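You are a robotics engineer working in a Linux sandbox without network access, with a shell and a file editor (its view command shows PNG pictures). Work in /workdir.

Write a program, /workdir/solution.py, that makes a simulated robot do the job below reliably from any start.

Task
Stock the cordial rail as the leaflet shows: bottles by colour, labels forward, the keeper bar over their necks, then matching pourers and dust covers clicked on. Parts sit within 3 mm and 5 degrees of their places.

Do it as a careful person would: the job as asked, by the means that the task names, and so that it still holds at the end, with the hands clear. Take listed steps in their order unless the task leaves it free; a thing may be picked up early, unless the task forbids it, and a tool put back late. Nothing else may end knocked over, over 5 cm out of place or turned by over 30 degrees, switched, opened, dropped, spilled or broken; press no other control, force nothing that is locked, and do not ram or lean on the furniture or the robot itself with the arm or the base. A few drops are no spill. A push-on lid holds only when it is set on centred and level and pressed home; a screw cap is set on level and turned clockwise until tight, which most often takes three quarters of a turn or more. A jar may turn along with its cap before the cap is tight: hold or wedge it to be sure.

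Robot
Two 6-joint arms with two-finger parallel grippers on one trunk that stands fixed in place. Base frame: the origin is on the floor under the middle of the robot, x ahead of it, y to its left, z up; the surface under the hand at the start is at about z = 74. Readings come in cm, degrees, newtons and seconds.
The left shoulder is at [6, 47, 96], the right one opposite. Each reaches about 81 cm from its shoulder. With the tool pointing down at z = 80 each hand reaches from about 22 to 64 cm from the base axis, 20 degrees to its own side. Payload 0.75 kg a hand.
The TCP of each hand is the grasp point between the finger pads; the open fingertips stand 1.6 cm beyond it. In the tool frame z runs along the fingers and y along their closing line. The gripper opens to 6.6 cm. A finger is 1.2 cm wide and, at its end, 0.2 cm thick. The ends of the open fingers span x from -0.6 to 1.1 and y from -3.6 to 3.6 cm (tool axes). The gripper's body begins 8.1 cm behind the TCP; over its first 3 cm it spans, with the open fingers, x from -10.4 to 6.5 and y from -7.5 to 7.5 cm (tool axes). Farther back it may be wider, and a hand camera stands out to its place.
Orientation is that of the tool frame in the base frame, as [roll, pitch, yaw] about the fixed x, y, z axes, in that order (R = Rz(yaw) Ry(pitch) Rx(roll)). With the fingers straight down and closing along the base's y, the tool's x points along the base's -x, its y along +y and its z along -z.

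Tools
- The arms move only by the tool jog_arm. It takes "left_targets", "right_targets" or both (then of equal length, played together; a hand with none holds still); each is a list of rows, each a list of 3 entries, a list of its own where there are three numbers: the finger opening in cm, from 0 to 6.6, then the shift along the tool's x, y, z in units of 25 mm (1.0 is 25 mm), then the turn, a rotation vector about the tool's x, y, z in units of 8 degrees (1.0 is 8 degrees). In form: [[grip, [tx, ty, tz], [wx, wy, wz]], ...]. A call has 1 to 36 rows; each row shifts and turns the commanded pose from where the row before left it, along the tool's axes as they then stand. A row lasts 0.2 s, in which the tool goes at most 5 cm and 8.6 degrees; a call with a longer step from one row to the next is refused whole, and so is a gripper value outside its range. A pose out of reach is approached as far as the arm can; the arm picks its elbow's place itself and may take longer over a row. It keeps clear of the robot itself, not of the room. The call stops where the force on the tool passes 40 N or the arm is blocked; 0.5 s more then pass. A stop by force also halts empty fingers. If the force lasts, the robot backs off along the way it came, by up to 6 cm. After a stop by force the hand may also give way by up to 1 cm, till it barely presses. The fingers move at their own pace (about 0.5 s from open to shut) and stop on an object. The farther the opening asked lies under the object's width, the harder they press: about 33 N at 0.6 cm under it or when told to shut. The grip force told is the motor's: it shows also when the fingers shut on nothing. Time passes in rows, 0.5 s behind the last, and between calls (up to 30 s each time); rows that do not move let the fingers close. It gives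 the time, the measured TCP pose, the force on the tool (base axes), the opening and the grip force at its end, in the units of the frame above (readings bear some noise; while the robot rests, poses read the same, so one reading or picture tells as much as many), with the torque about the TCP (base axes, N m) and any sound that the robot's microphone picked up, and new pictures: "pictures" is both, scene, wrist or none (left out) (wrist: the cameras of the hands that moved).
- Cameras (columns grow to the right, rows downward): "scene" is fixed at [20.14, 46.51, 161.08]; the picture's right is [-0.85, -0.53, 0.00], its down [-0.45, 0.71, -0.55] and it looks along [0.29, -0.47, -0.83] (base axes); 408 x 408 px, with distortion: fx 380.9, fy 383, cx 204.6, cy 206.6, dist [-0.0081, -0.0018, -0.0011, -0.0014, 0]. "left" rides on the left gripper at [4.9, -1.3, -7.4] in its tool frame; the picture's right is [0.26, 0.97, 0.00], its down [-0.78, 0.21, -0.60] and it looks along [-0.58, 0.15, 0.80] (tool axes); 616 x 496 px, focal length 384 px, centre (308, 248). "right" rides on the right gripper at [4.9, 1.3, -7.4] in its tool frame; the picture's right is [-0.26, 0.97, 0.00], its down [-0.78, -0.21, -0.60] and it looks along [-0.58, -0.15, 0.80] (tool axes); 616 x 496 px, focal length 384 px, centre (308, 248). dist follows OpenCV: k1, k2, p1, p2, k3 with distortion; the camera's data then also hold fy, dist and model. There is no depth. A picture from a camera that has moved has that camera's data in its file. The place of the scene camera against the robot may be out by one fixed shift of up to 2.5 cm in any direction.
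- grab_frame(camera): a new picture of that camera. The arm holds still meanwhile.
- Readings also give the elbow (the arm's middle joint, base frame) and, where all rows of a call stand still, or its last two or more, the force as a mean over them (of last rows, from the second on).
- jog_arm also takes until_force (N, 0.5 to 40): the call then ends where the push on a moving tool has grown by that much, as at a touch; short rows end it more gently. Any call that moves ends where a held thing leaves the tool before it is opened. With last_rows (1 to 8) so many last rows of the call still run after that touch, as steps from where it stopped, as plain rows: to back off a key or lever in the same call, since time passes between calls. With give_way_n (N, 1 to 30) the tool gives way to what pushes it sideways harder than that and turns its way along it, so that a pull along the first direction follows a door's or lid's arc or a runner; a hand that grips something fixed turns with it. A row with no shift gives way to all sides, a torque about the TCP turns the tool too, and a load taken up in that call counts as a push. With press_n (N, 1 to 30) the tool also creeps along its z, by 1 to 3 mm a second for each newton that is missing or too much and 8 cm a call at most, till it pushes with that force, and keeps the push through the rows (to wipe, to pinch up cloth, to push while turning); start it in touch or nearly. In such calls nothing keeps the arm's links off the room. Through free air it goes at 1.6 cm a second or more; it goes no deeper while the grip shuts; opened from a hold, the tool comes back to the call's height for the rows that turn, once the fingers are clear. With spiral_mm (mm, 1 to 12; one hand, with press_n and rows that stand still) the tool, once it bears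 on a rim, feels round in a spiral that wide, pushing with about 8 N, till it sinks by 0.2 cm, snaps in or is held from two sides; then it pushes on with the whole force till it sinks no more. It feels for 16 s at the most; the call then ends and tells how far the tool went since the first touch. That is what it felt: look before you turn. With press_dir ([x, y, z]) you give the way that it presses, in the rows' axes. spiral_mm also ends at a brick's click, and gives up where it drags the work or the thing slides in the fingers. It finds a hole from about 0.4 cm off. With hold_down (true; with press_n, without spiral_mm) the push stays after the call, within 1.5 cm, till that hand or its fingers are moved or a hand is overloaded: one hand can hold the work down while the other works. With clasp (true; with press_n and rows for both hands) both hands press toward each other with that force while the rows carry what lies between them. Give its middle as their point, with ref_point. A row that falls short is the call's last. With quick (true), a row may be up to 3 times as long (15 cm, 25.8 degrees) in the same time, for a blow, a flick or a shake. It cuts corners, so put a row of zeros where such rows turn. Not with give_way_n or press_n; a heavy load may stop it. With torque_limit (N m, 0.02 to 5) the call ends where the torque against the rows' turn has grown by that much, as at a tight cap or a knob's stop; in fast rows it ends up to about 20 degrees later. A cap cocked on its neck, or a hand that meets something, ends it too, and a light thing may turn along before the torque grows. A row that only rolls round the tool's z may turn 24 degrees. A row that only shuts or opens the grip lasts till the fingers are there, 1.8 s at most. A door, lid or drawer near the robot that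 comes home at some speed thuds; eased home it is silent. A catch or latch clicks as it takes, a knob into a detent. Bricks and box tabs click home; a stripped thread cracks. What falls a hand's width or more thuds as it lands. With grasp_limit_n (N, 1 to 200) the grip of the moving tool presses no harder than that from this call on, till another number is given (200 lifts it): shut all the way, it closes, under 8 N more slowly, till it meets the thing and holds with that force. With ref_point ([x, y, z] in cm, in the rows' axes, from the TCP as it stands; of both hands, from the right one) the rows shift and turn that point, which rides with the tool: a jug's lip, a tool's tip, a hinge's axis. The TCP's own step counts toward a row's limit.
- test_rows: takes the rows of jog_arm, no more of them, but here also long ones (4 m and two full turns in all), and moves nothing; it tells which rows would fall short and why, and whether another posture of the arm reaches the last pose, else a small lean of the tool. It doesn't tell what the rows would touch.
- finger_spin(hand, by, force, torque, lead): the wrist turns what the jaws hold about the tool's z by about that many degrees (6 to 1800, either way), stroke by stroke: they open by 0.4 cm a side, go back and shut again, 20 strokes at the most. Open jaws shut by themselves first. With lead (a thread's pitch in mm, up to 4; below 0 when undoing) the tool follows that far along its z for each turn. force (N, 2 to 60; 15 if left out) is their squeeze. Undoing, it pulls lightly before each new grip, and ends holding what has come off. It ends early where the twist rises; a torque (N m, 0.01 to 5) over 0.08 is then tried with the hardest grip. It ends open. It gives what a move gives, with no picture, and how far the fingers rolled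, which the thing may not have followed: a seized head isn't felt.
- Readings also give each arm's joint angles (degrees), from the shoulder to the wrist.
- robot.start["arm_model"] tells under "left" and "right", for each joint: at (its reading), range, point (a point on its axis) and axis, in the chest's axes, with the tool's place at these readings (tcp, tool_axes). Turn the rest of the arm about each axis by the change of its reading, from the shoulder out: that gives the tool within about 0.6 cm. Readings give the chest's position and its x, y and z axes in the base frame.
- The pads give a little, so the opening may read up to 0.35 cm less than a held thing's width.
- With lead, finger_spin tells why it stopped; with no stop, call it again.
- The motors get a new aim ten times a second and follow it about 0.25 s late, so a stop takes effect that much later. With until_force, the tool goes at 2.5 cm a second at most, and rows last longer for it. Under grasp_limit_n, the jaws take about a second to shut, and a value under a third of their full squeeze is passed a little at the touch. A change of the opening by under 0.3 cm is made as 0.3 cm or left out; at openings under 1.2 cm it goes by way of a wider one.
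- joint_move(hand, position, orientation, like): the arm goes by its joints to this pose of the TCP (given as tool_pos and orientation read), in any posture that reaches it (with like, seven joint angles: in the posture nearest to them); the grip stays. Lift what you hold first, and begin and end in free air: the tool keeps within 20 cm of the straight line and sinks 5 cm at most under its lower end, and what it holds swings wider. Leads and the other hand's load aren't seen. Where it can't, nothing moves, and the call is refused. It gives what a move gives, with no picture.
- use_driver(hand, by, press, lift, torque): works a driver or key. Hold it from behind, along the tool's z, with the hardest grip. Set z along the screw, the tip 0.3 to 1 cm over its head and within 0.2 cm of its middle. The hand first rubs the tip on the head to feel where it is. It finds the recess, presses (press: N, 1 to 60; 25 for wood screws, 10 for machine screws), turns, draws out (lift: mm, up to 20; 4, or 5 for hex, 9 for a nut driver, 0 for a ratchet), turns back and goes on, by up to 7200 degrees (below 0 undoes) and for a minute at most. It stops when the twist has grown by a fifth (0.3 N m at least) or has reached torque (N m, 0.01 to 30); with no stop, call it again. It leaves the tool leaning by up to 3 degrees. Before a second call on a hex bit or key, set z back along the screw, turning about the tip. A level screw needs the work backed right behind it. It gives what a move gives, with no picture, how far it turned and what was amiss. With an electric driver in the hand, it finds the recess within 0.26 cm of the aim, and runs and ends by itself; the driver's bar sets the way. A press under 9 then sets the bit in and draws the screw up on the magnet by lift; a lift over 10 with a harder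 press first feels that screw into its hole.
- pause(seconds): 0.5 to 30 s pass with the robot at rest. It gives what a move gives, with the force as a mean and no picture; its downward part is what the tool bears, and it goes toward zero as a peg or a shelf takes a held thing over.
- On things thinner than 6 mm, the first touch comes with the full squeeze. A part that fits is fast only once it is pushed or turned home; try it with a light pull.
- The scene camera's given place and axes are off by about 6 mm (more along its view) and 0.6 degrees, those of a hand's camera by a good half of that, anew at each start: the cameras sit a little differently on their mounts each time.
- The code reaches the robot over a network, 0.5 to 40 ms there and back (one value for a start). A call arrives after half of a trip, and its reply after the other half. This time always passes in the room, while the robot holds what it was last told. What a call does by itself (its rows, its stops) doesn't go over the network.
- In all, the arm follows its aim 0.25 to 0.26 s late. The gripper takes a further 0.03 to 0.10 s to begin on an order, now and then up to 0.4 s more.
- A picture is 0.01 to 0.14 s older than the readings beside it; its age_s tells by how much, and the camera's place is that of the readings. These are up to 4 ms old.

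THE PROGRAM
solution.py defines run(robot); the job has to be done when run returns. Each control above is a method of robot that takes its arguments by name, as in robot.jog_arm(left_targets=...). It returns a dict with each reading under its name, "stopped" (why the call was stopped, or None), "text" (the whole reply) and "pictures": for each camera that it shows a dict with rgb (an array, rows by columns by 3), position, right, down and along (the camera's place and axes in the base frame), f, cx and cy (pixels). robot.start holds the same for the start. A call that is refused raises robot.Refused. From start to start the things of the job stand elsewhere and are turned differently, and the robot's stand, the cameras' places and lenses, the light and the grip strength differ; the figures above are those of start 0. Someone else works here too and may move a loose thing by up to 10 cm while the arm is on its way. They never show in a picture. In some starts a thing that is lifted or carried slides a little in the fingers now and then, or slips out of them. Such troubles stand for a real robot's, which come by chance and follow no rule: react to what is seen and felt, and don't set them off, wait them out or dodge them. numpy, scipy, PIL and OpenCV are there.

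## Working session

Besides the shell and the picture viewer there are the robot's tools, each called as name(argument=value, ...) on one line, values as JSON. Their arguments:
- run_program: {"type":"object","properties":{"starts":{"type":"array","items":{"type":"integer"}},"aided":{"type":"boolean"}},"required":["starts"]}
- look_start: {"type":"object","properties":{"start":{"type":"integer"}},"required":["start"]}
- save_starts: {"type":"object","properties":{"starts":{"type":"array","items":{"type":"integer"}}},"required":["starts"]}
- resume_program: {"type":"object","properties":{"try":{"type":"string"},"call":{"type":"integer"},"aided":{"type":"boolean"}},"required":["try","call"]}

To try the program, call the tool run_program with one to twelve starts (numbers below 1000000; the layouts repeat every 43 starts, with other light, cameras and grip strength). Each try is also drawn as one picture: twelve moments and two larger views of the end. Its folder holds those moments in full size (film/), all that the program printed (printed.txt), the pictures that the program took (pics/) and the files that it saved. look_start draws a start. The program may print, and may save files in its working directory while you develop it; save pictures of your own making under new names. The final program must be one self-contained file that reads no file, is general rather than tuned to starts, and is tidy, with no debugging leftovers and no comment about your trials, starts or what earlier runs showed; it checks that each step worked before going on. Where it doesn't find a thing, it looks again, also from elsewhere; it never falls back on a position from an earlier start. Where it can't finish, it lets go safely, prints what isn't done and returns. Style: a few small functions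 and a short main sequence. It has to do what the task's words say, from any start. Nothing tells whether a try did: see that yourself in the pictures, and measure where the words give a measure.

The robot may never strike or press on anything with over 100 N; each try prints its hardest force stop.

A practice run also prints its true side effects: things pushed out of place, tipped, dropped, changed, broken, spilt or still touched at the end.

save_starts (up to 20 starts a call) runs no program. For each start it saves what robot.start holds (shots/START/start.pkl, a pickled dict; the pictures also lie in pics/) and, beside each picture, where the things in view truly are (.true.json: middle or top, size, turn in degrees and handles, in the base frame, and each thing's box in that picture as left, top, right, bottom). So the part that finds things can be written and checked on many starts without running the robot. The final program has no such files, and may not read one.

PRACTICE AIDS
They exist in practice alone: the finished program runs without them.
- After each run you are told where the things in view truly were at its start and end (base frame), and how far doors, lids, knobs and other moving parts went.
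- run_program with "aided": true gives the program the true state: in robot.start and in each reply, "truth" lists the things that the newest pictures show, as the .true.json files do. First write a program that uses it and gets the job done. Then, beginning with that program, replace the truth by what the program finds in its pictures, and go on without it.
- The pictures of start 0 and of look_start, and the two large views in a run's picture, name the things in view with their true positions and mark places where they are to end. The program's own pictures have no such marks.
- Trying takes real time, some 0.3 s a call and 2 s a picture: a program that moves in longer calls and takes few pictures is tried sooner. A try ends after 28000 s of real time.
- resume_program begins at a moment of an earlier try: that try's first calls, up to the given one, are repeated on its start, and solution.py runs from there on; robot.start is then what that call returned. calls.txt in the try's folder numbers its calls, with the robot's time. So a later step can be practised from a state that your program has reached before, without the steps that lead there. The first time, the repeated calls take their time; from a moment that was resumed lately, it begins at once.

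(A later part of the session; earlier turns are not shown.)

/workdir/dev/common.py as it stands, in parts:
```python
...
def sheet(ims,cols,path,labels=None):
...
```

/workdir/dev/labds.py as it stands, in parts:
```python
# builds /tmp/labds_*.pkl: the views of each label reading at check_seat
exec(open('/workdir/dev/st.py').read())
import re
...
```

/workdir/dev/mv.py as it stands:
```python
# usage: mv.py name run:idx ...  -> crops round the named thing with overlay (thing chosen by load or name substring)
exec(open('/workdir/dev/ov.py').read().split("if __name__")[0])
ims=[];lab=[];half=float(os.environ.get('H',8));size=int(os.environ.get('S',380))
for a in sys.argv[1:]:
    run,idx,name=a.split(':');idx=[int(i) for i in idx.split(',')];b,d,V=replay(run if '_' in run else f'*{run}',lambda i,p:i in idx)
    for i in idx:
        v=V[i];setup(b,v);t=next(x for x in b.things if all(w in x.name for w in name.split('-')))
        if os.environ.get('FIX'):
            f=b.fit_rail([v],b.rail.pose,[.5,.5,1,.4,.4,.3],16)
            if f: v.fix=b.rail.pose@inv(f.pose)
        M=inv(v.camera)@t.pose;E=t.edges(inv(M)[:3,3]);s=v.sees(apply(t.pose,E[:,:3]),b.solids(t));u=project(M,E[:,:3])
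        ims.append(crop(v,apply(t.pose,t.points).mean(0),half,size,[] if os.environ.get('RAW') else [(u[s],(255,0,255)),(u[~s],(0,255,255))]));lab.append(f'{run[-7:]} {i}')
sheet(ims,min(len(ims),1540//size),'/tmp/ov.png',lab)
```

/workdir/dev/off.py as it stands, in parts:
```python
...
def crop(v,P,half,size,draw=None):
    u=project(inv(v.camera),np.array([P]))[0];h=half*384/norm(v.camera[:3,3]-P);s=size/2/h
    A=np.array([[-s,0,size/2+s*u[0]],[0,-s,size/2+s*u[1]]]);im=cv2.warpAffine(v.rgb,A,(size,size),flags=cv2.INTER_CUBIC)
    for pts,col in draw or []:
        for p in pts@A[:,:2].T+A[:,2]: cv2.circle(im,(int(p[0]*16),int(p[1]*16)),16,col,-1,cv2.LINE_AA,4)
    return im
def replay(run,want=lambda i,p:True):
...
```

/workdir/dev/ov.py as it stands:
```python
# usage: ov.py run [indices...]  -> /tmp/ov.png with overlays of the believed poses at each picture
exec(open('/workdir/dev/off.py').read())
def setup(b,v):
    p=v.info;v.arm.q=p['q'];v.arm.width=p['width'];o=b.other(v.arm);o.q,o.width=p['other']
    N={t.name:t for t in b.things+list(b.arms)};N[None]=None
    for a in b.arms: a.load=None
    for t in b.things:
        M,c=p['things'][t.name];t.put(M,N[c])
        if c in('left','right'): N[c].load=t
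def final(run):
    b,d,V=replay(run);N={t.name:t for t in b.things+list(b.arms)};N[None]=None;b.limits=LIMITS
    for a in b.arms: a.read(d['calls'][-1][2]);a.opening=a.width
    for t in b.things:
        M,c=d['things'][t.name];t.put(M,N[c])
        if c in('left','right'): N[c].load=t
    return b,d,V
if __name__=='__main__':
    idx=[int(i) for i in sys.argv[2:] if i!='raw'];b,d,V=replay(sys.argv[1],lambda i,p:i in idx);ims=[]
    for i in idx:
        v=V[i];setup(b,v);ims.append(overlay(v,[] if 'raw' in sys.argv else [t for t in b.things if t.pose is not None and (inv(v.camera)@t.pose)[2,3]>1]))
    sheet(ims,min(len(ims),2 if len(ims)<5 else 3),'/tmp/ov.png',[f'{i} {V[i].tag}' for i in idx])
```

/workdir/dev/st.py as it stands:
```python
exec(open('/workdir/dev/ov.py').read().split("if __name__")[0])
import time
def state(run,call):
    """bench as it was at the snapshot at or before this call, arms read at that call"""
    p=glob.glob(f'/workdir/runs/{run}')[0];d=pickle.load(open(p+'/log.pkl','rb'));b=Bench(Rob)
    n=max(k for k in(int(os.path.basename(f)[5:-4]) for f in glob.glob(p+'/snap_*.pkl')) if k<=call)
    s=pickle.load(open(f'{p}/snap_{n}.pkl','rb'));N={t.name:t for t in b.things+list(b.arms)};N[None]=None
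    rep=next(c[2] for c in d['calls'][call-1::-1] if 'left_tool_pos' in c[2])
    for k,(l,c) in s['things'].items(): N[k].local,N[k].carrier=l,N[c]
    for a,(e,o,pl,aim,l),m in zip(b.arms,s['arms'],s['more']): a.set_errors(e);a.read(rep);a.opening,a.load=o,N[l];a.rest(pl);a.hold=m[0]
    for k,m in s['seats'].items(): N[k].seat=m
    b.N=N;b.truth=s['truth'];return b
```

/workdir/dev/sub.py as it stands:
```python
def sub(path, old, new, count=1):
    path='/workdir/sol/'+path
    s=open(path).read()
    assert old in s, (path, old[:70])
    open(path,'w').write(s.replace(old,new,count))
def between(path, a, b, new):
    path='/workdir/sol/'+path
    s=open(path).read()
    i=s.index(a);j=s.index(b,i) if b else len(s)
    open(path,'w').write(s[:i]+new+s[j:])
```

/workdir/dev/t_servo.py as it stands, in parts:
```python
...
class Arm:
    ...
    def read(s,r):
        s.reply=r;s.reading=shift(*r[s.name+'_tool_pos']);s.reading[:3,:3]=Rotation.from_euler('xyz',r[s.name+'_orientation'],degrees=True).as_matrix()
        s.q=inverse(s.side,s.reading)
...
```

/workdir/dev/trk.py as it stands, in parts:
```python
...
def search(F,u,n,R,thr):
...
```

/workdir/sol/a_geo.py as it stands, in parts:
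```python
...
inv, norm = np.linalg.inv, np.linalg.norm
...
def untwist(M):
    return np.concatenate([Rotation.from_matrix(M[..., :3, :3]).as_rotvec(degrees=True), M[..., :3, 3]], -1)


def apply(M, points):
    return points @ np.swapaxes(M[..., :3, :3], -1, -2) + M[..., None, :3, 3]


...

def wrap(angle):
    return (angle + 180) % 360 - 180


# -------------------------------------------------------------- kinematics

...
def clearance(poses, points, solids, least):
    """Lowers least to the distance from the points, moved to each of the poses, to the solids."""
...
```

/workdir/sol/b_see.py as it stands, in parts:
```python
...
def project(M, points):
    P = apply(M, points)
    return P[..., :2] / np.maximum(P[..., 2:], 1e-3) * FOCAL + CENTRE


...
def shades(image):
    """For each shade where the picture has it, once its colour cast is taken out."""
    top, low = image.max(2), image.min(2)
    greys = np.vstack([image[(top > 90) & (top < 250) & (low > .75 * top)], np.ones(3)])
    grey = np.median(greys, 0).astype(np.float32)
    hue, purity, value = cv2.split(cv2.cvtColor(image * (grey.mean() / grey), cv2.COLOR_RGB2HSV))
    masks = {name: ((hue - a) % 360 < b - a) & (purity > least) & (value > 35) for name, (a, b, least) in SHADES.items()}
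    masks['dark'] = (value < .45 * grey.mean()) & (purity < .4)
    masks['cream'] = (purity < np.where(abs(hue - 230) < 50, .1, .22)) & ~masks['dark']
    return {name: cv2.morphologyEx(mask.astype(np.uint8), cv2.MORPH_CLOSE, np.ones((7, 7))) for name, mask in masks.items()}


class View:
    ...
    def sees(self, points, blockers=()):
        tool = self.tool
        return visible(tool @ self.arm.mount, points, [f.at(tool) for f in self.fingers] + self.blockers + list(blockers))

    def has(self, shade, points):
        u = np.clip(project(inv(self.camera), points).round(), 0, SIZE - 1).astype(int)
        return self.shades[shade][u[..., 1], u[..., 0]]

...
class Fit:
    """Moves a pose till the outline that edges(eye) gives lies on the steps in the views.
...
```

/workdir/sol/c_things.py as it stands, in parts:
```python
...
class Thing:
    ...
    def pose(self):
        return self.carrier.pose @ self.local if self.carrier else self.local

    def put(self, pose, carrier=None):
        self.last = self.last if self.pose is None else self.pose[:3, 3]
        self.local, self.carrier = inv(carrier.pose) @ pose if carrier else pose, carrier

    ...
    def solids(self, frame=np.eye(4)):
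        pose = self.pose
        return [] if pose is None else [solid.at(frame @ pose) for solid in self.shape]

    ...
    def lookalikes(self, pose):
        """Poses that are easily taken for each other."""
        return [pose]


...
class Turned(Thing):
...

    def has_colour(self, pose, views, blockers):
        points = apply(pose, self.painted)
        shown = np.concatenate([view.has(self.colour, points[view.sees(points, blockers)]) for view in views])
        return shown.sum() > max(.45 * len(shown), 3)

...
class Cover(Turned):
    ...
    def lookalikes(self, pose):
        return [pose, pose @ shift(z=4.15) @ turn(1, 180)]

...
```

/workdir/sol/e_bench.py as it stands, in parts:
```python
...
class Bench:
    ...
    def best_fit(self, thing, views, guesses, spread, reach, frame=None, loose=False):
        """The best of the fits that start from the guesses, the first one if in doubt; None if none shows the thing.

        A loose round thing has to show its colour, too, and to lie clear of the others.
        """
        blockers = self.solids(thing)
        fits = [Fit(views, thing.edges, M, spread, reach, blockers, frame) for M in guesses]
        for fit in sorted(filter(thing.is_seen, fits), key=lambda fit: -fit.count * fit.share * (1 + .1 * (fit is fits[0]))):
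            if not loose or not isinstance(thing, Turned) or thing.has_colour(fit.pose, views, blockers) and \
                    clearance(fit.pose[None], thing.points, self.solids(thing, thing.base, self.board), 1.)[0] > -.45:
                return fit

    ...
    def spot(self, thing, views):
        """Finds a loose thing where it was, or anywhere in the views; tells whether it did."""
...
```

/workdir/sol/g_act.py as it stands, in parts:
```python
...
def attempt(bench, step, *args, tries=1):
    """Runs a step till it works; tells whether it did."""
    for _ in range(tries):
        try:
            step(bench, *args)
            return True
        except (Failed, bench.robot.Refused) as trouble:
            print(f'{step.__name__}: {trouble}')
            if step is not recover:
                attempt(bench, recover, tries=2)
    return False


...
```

```bash
cd /workdir; H=6 python3 dev/mv.py 043_start77:35,36,43,44:yellow-cover; cat > /tmp/t6.py <<'E'
exec(open('/workdir/dev/st.py').read())
b,d,V=replay('043_start77',lambda i,p:i in(35,36,43,44));ims=[cv2.imread('/tmp/ov.png')[:,:,::-1][:,380*k:380*k+380].copy() for k in range(4)]
for idx in((35,36),(43,44)):
    vs=[V[i] for i in idx];setup(b,vs[-1]);t=b.covers[2]
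    for M in t.lookalikes(t.pose):
        f=Fit(vs,t.edges,M,t.spread,t.reach,b.solids(t));pts=apply(f.pose,t.painted)
        print(idx,f.count,round(f.share,2),untwist(inv(t.pose)@f.pose),[float(v.has('yellow',pts[v.sees(pts,b.solids(t))]).mean().round(2)) for v in vs],clearance(f.pose[None],t.points,b.solids(t,t.base,b.board),1.))
    for v in vs:
        im=v.image;top,low=im.max(2),im.min(2);grey=np.median(im[(top>90)&(top<250)&(low>.75*top)],0).astype(np.float32)
        hsv=cv2.cvtColor(im*(grey.mean()/grey),cv2.COLOR_RGB2HSV);u=project(inv(v.camera),apply(t.pose,t.painted)).round().astype(int)
        print(' grey',grey,'hsv',np.percentile(hsv[u[:,1],u[:,0]],[20,50,80],axis=0).T.round(2).tolist())
        rgb=v.rgb;v.rgb=np.where(v.shades['yellow'][...,None]>0,[255,0,255],rgb).astype(np.uint8);ims.append(crop(v,apply(t.pose,t.points).mean(0),6,380))
sheet(ims,4,'/tmp/ov.png')
E
python3 /tmp/t6.py
```

```text
(35, 36) 152 0.97 [ 0.01 -1.46 -0.    0.08  0.05  0.04] [0.3, 0.5] [1.]
(35, 36) 97 0.68 [   0.   -170.42    3.14    0.31    0.09    4.14] [0.35, 0.4] [1.]
 grey [210.6  203.28 177.02] hsv [[60.38, 64.31, 67.17], [0.29, 0.47, 0.69], [238.07, 246.42, 247.03]]
 grey [182.23 181.35 168.81] hsv [[45.82, 55.38, 61.01], [0.34, 0.65, 0.92], [220.24, 248.56, 249.4]]
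(43, 44) 139 0.89 [ 0.84 -1.38 -0.    0.   -0.03  0.13] [0.65, 0.5] [1.]
(43, 44) 84 0.55 [  -0.   -177.85   -4.19    0.04   -0.12    4.05] [0.45, 0.5] [1.]
 grey [191.21 184.58 170.86] hsv [[59.81, 63.18, 64.42], [0.47, 0.63, 0.72], [242.97, 251.18, 251.64]]
 grey [195.23 187.82 174.86] hsv [[47.53, 60.26, 66.62], [0.34, 0.66, 0.87], [219.75, 246.93, 252.45]]
```

View /tmp/ov.png

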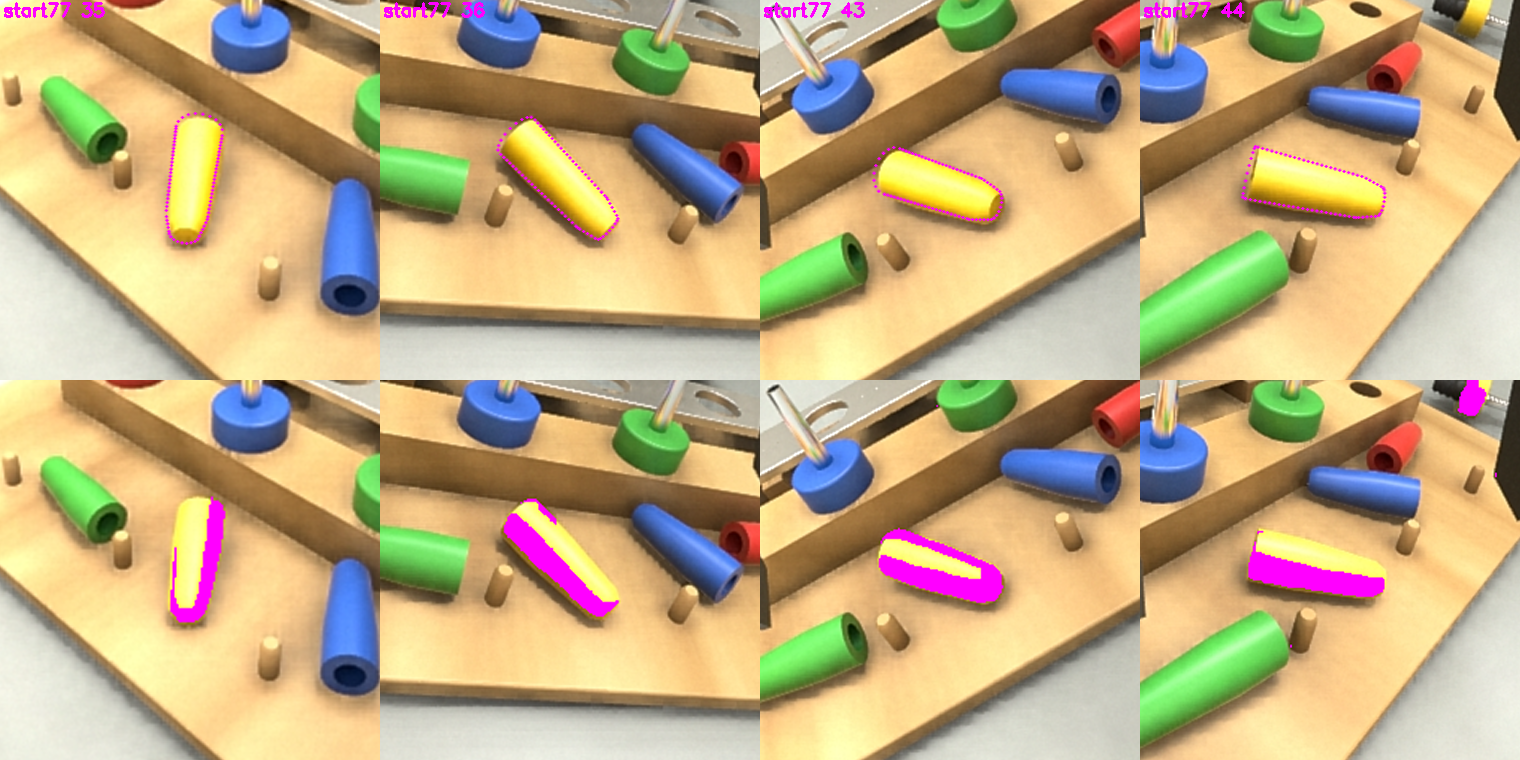

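```bash
cd /workdir; ls shots | wc -l; ls shots/3 shots/3/pics 2>/dev/null; cat > /tmp/t7.py <<'E'
exec(open('/workdir/dev/st.py').read())
F=sorted(glob.glob('shots/*/pics/*_right.png')+glob.glob('shots/*/pics/*_left.png')+glob.glob('runs/043_start*/pics/*_right.png'));out=[]
for f in F:
    rgb=cv2.imread(f)[:,:,::-1].copy();im=cv2.GaussianBlur(rgb.astype(np.float32),(0,0),.6)
    top,low=im.max(2),im.min(2);grey=np.median(np.vstack([im[(top>90)&(top<250)&(low>.75*top)],np.ones(3)]),0).astype(np.float32)
    h,p,v=cv2.split(cv2.cvtColor(im*(grey.mean()/grey),cv2.COLOR_RGB2HSV));old=shades(im)['yellow']>0
    new=(h>56)&(h<72)&(p>.3)&(v>200)&~old;far=new&~(cv2.dilate(old.astype(np.uint8),np.ones((25,25)))>0)
    out.append((far.sum(),new.sum(),f,np.where(new[...,None],[255,0,255],rgb).astype(np.uint8)))
out.sort(key=lambda o:-o[0]);print(len(out),[(int(o[0]),int(o[1]),o[2][-25:]) for o in out[:10]])
sheet([cv2.resize(o[3],None,fx=.8,fy=.8) for o in out[:3]+sorted(out,key=lambda o:-o[1])[:3]],3,'/tmp/ov.png')
E
python3 /tmp/t7.py
```

```text
46
shots/3:
pics
start.pkl

shots/3/pics:
000_left.json
000_left.png
000_left.true.json
000_right.json
000_right.png
000_right.true.json
000_scene.json
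000_scene.png
000_scene.true.json
184 [(1298, 2276, 'tart77/pics/123_right.png'), (348, 1314, 'tart77/pics/095_right.png'), (251, 1251, 'tart77/pics/108_right.png'), (206, 1510, 'tart77/pics/098_right.png'), (183, 363, 'tart77/pics/004_right.png'), (101, 1214, 'tart77/pics/088_right.png'), (94, 1271, 'tart77/pics/125_right.png'), (48, 879, 'tart77/pics/090_right.png'), (38, 431, 'tart77/pics/006_right.png'), (31, 607, 'tart77/pics/103_right.png')]
```

View /tmp/ov.png

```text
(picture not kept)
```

```bash
cd /workdir; cat > /tmp/e7.py <<'E'
exec(open('/workdir/dev/sub.py').read())
sub('b_see.py','''    masks['dark'] =''','''    masks['yellow'] |= (abs(hue - 64) < 8) & (purity > .34) & (value > 200)    # over-exposed
    masks['dark'] =''')
sub('c_things.py','''    def has_colour(self, pose, views, blockers):
        points = apply(pose, self.painted)
''','''    def has_colour(self, fit, views, blockers):
        """Whether it shows its colour; the better its outline fits, the less of that is asked."""
        points = apply(fit.pose, self.painted)
''')
sub('c_things.py','max(.45 * len(shown), 3)','max(np.interp(fit.share, [.65, .85], [.45, .25]) * len(shown), 3)')
sub('e_bench.py','thing.has_colour(fit.pose, views, blockers)','thing.has_colour(fit, views, blockers)')
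E
python3 /tmp/e7.py; cat > /tmp/t8.py <<'E'
exec(open('/workdir/dev/st.py').read())
b,d,V=replay('043_start77',lambda i,p:i>=29)
for i in range(29,61,2):
    vs=V[i:i+2];setup(b,vs[-1]);t=b.covers[2] if i<45 else b.pourers[2];M=t.pose;t.put(None);ok=b.spot(t,vs);print(i,ok and untwist(inv(M)@t.pose))
E
python3 /tmp/t8.py
```

```text
29 [-0.07 -0.76 -0.    0.13  0.03  0.02]
31 [ 0.1  -0.42 -0.22  0.17  0.05  0.02]
33 [ 0.07 -0.45 -0.08  0.2   0.09  0.11]
35 [-0.01 -1.44  0.06  0.08  0.05  0.04]
37 [ 0.55 -1.17  0.44  0.14  0.08  0.1 ]
39 [ 0.61 -0.96  0.3   0.14  0.09  0.08]
41 [ 0.41 -0.21  0.1   0.04  0.13  0.11]
43 [ 0.96 -1.47 -0.37  0.01 -0.03  0.14]
45 [-0.71  1.72 -2.29 -0.06 -0.02  0.06]
47 [-2.42  1.15 -0.78 -0.   -0.2   0.04]
49 [-2.11  0.35 -0.51 -0.1  -0.14  0.1 ]
51 [-1.48  0.89 -0.82  0.   -0.14  0.08]
53 [-1.41  1.62 -0.27 -0.1  -0.2   0.01]
55 False
57 [ 0.34  1.74 -0.03 -0.12 -0.07  0.06]
59 [-3.27 -2.28 -0.51 -0.05 -0.19  0.04]
```

```bash
cd /workdir; cat > /tmp/e8.py <<'E'
exec(open('/workdir/dev/sub.py').read())
sub('g_act.py','except (Failed, bench.robot.Refused) as trouble:','except (Failed, ValueError, bench.robot.Refused) as trouble:')
E
python3 /tmp/e8.py; cat > dev/final.sh <<'E'
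#!/bin/bash
cd /workdir; cat sol/[a-y]_*.py > solution.py; python3 -m py_compile solution.py
E
bash dev/final.sh; python3 - <<'E'
import ast,collections,re
s=open('/workdir/solution.py').read();T=ast.parse(s);use=collections.Counter();defs=set()
for n in ast.walk(T):
    if isinstance(n,ast.Name): (use.update([n.id]) if isinstance(n.ctx,ast.Load) else defs.add(n.id))
    elif isinstance(n,ast.Attribute): (use.update([n.attr]) if isinstance(n.ctx,ast.Load) else defs.add(n.attr))
    elif isinstance(n,(ast.FunctionDef,ast.ClassDef)): defs.add(n.name)
    elif isinstance(n,ast.alias): defs.add((n.asname or n.name).split('.')[0])
print('unused',sorted(d for d in defs if not use[d]))
L=s.splitlines();print(len(L),'lines; longest',sorted(map(len,L))[-8:],sum(len(l)>120 for l in L))
print([ (n.name,n.end_lineno-n.lineno) for n in ast.walk(T) if isinstance(n,ast.FunctionDef) and n.end_lineno-n.lineno>19])
print([l for l in L if re.search('truth|open\(|pickle|start \d|TODO',l)])
E
cat runs/042_start38/printed.txt | head -5; ls runs/043_start77
```

```text
unused ['_', 'wrap']
1832 lines; longest [132, 132, 132, 133, 136, 140, 142, 144] 54
[('visit', 23)]
[]

[974] END blue dust cover [54.74 19.84 92.18] yaw 164.7 tilt 0.0 truth ([55.1, 19.2, 92.1], -37.0, 0)
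[974] real 1930 cpu 144 pics 140
calls.txt
film
film.png
log.pkl
out.txt
pics
printed.txt
snap_66.pkl
solution.py<stdin>:11: SyntaxWarning: invalid escape sequence '\('
```

```bash
cd /workdir; cat > /tmp/e9.py <<'E'
exec(open('/workdir/dev/sub.py').read())
sub('a_geo.py','''def wrap(angle):
    return (angle + 180) % 360 - 180


''','')
E
python3 /tmp/e9.py; sed -i '1,3s/^# ---- development logging/# ---- development logging\nwrap=lambda a:(a+180)%360-180/' dev/log.py; echo 'wrap=lambda a:(a+180)%360-180' >> dev/off.py; head -5 dev/log.py; awk 'length>120{print FILENAME":"FNR": "$0}' sol/*.py | cut -c5-
```

```text
# ---- development logging
wrap=lambda a:(a+180)%360-180
import pickle,time,sys
a_geo.py:194:     points = np.vstack([skin([-.25 - 2.55 * t, .9 + 1.9 * t], [0, .24 + 2.1 * t], [z, z], pitch) for z, t in zip(zs, taper)])
a_geo.py:213:     """The clearance of a hand at each pose, if under least; its coarser parts count as a little larger than they are."""
b_see.py:83:     masks = {name: ((hue - a) % 360 < b - a) & (purity > least) & (value > 35) for name, (a, b, least) in SHADES.items()}
b_see.py:87:     return {name: cv2.morphologyEx(mask.astype(np.uint8), cv2.MORPH_CLOSE, np.ones((7, 7))) for name, mask in masks.items()}
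b_see.py:109:         return visible(tool @ self.arm.mount, points, [f.at(tool) for f in self.fingers] + self.blockers + list(blockers))
b_see.py:163:                 step = np.linalg.solve(H + prior, J.T @ (w * miss) + prior @ np.r_[untwist(inv(pose) @ self.pose), self.bias])
c_things.py:23:     It belongs at the pose seat in the frame of base. It goes down by HOVER and then into it by DEPTH, and is in under HOME.
c_things.py:100:             rows += [line([x + 2.75 * s, -3.42, 1.3], [x + 2.75 * s, -3.42, 2.6], [s, 0, 0], HUES[colour], 5) for s in (-1, 1)]
c_things.py:101:             rows += [line([x - 2.5, -3.42, z], [x + 2.5, -3.42, z], [0, 0, z - 2], HUES[colour], 6) for z in (1.12, 2.78)]
c_things.py:133:         super().__init__('board', [grid([-15, 15], [-9, 9], [0, .8]), grid([-12, 12], [-1.6, 1.6], [.8, 2.8])] + pegs + rests)
c_things.py:165:         super().__init__('keeper bar', [grid(np.linspace(-14.7, 14.7, 21), [-1.9, 0, 1.9], [0, .5])], rail, shift(z=12.8))
c_things.py:174:         """Its places on the board and on the rail, and those where the views have edges on its outline and none beside that."""
c_things.py:176:             inside = np.min([14.7 - abs(x), 1.9 - abs(y)] + [np.hypot(x - middle, y) - r for middle, r in self.HOLES], 0)
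c_things.py:182:             fit = Fit(views, self.edges, shift(z=z) @ best_place(evidence, template, range(0, 180, 2)), [.5, 3, 3, .5, .5, .5])
c_things.py:191:         x, lean, depth, flat = rng.uniform(-8, 8, n), rng.uniform(-70, 70, n), rng.uniform(0, 1.6, n).clip(.6), rng.random(n) < .4
c_things.py:246:         return chosen + [board.pose @ shift(x, *self.HOLDER) for x in board.HOLDERS if self.HOLDER and board.pose is not None]
c_things.py:252:         rays = np.c_[(pixels[rng.integers(max(len(pixels), 1), size=n)] - CENTRE) / FOCAL, np.ones(n)] @ view.camera[:3, :3].T
c_things.py:283:         """The cordial's outline, or the label's where that covers it; its top from the side, the lip from above or near."""
c_things.py:289:         return np.vstack([E[(E[:, 2] < 9.59) | (slope < .6)], label[self.faces(label[:, :3], eye) & (label[:, 1] < -1.3)]] +
c_things.py:294:         E = np.vstack([line(2.45 * end + 3.5 * UP, 2.45 * end + 6.9 * UP, [0, 1, 0] - end[1] * end, CREAM[self.colour], 20)
c_things.py:309:         """Turns its pose by the label's edges, most by the views that face one squarely; tells whether they show these well."""
c_things.py:325:         return grasp_table(self.across(np.full(n, 13.05), lean, np.interp(lean, [0, 60], [.55, .3])), np.full(n, 2.), cost, cost)
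c_things.py:330:     PLUG, COLLAR, SPOUT = [(.52, 0), (.68, .3), (.68, 1.7)], [(1.36, 1.7), (1.36, 2.78), (1.25, 2.9)], [(.34, 2.9), (.23, 6.3)]
c_things.py:343:         return grasp_table(self.across(height, lean, depth), width, cost, np.where(piece == 1, (lean / 70) ** 2, np.inf))
c_things.py:349:         plug, collar, spout = turned(self.PLUG, eye, DARK, 16), turned(self.COLLAR, eye, HUES[self.colour]), turned(self.SPOUT, eye, ANY, 8, .3)
c_things.py:351:         return np.vstack([collar[~self.shape[0].hides(collar[:, :3], eye)], ends[~self.shape[1].hides(ends[:, :3], eye)]])
d_arm.py:193:         """The clearance of the arm, if under least, at each set of joint angles, with points of a load in the tool's frame.
d_arm.py:200:         least = np.minimum(least, (inv(shift(*shoulder(self.side)) @ turn(2, self.side * q[:, 0])) @ wrist)[:, 0, 3] - 7)
d_arm.py:207:         fine = np.vstack([corners[:1]] + [np.linspace(a, b, 2 + 60 // len(corners))[1:] for a, b in zip(corners, corners[1:])])
d_arm.py:219:         """Random ways between two sets of joint angles, the short ones first; level ones only turn the tool about the vertical."""
d_arm.py:222:         stray, rise = hats[:, 1:4] @ rng.normal(size=(n, 3, 6)) * size, hats[:, 1:4] @ rng.random((n, 3, 1)) * size ** .5
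d_arm.py:229:             exact = self.joints_for(shift(*np.moveaxis(wrists, -1, 0)) @ turn(2, swing * t.T + 25 * stray[..., 3]) @ shift(*-a) @ A)
d_arm.py:240:         ends, tips = self.room(np.array([start, end]), solids, **held) - .2, self.pose_at(np.array([start, end]))[:, :3, 3]
d_arm.py:305:     cameras = shift(*target) @ turn(2, heading) @ turn(1, 180 - tilt) @ turn(2, roll) @ shift(z=-rng.uniform(*distances, n))
e_bench.py:47:         """The free arm that is nearest to a point, with its fingers out of its camera's way and the other arm out of its own."""
e_bench.py:75:         """Places from which the hand's camera sees a thing from different sides, and its seat if it has been brought there."""
e_bench.py:123:             fit = views and best(self.fit_rail(views, M, rail.spread, 22) for M in [old] + (rail.guesses(views, self.board) if n > 1 else []))
e_bench.py:137:         for fit in sorted(filter(thing.is_seen, fits), key=lambda fit: -fit.count * fit.share * (1 + .1 * (fit is fits[0]))):
e_bench.py:154:             fit = self.best_fit(thing, views, near + thing.guesses(views, self.board), thing.spread, thing.reach, loose=True)
e_bench.py:164:                     view.sees(apply(thing.pose, thing.outline), self.solids(thing, self.board)).mean() > .6 for view in views) > 1):
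e_bench.py:174:             views = views + [self.look(arm, q) for q in self.viewpoints(arm, points, (20, 32), 75, bottle.pose[:3, :3] @ end, blockers)[:1]]
e_bench.py:203:         fit = best(self.best_fit(mark, [view], guesses, spread, 22) for spread in ([.5, .5, 3, 1.5, 1.5, .4], [3, 3, 3, 1.5, 1.5, 1.5]))
f_plan.py:31:     """Finds how to bring a thing to its seat: in one hand, from one hand to the other, or by a detour over the table."""
f_plan.py:47:                                             shift(z=rise / 3) @ tools, shift(z=rise) @ tools, shift(z=rise + 9) @ tools]))
f_plan.py:107:             hand = [solid.at(give.pose @ shift(z=-back)) for width, back in ((give.width, 0), (give.release, 0), (give.release, 3))
f_plan.py:123:         cost = sum(strain(arm, q) + strain(arm, back) + np.where(abs(q - back).max(1) < 35, 0, np.inf) for arm, _, q, back in holds)
f_plan.py:129:                     and all(arm.room(np.array([q[i], back[i]]), self.solids, 3.).min() > 2 for arm, _, q, back in holds) \
f_plan.py:130:                     and self.carries(giver, give, start, poses[i]) and self.carries(taker, take, poses[i], self.above(take)):
f_plan.py:142:         """Tool poses at which the held thing rests steadily on a free place, first those from where one hand can seat it."""
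f_plan.py:150:         cost += 4 * tightness((arm.room(q[0], self.bench.solids(thing), least=6.) - 2) / 6) + (tilt > 0) * (1 + (44 - x).clip(0) / 2)
f_plan.py:164:             held = grasp_table(inv(thing.local)[None], np.array([arm.hold.width]), np.zeros(1), np.array([arm.hold.fitting]))
g_act.py:28:         refit_load(bench, arm, [bench.look(watcher, q) for q in bench.stations(watcher, arm.load)], [5, 5, 1, .4, .4, .4])
g_act.py:50:     spread = [.3, .3, .1 if thing.TALL else 1.5, .5, .5, .2] if thing.level and not thing.carrier else [3, 3, 4, .4, .4, .2]
g_act.py:266:         bottles = sorted(bench.bottles, key=lambda bottle: -norm(apply(bench.rail.pose, bottle.seat[None, :3, 3]) - shoulder(-1)))
```

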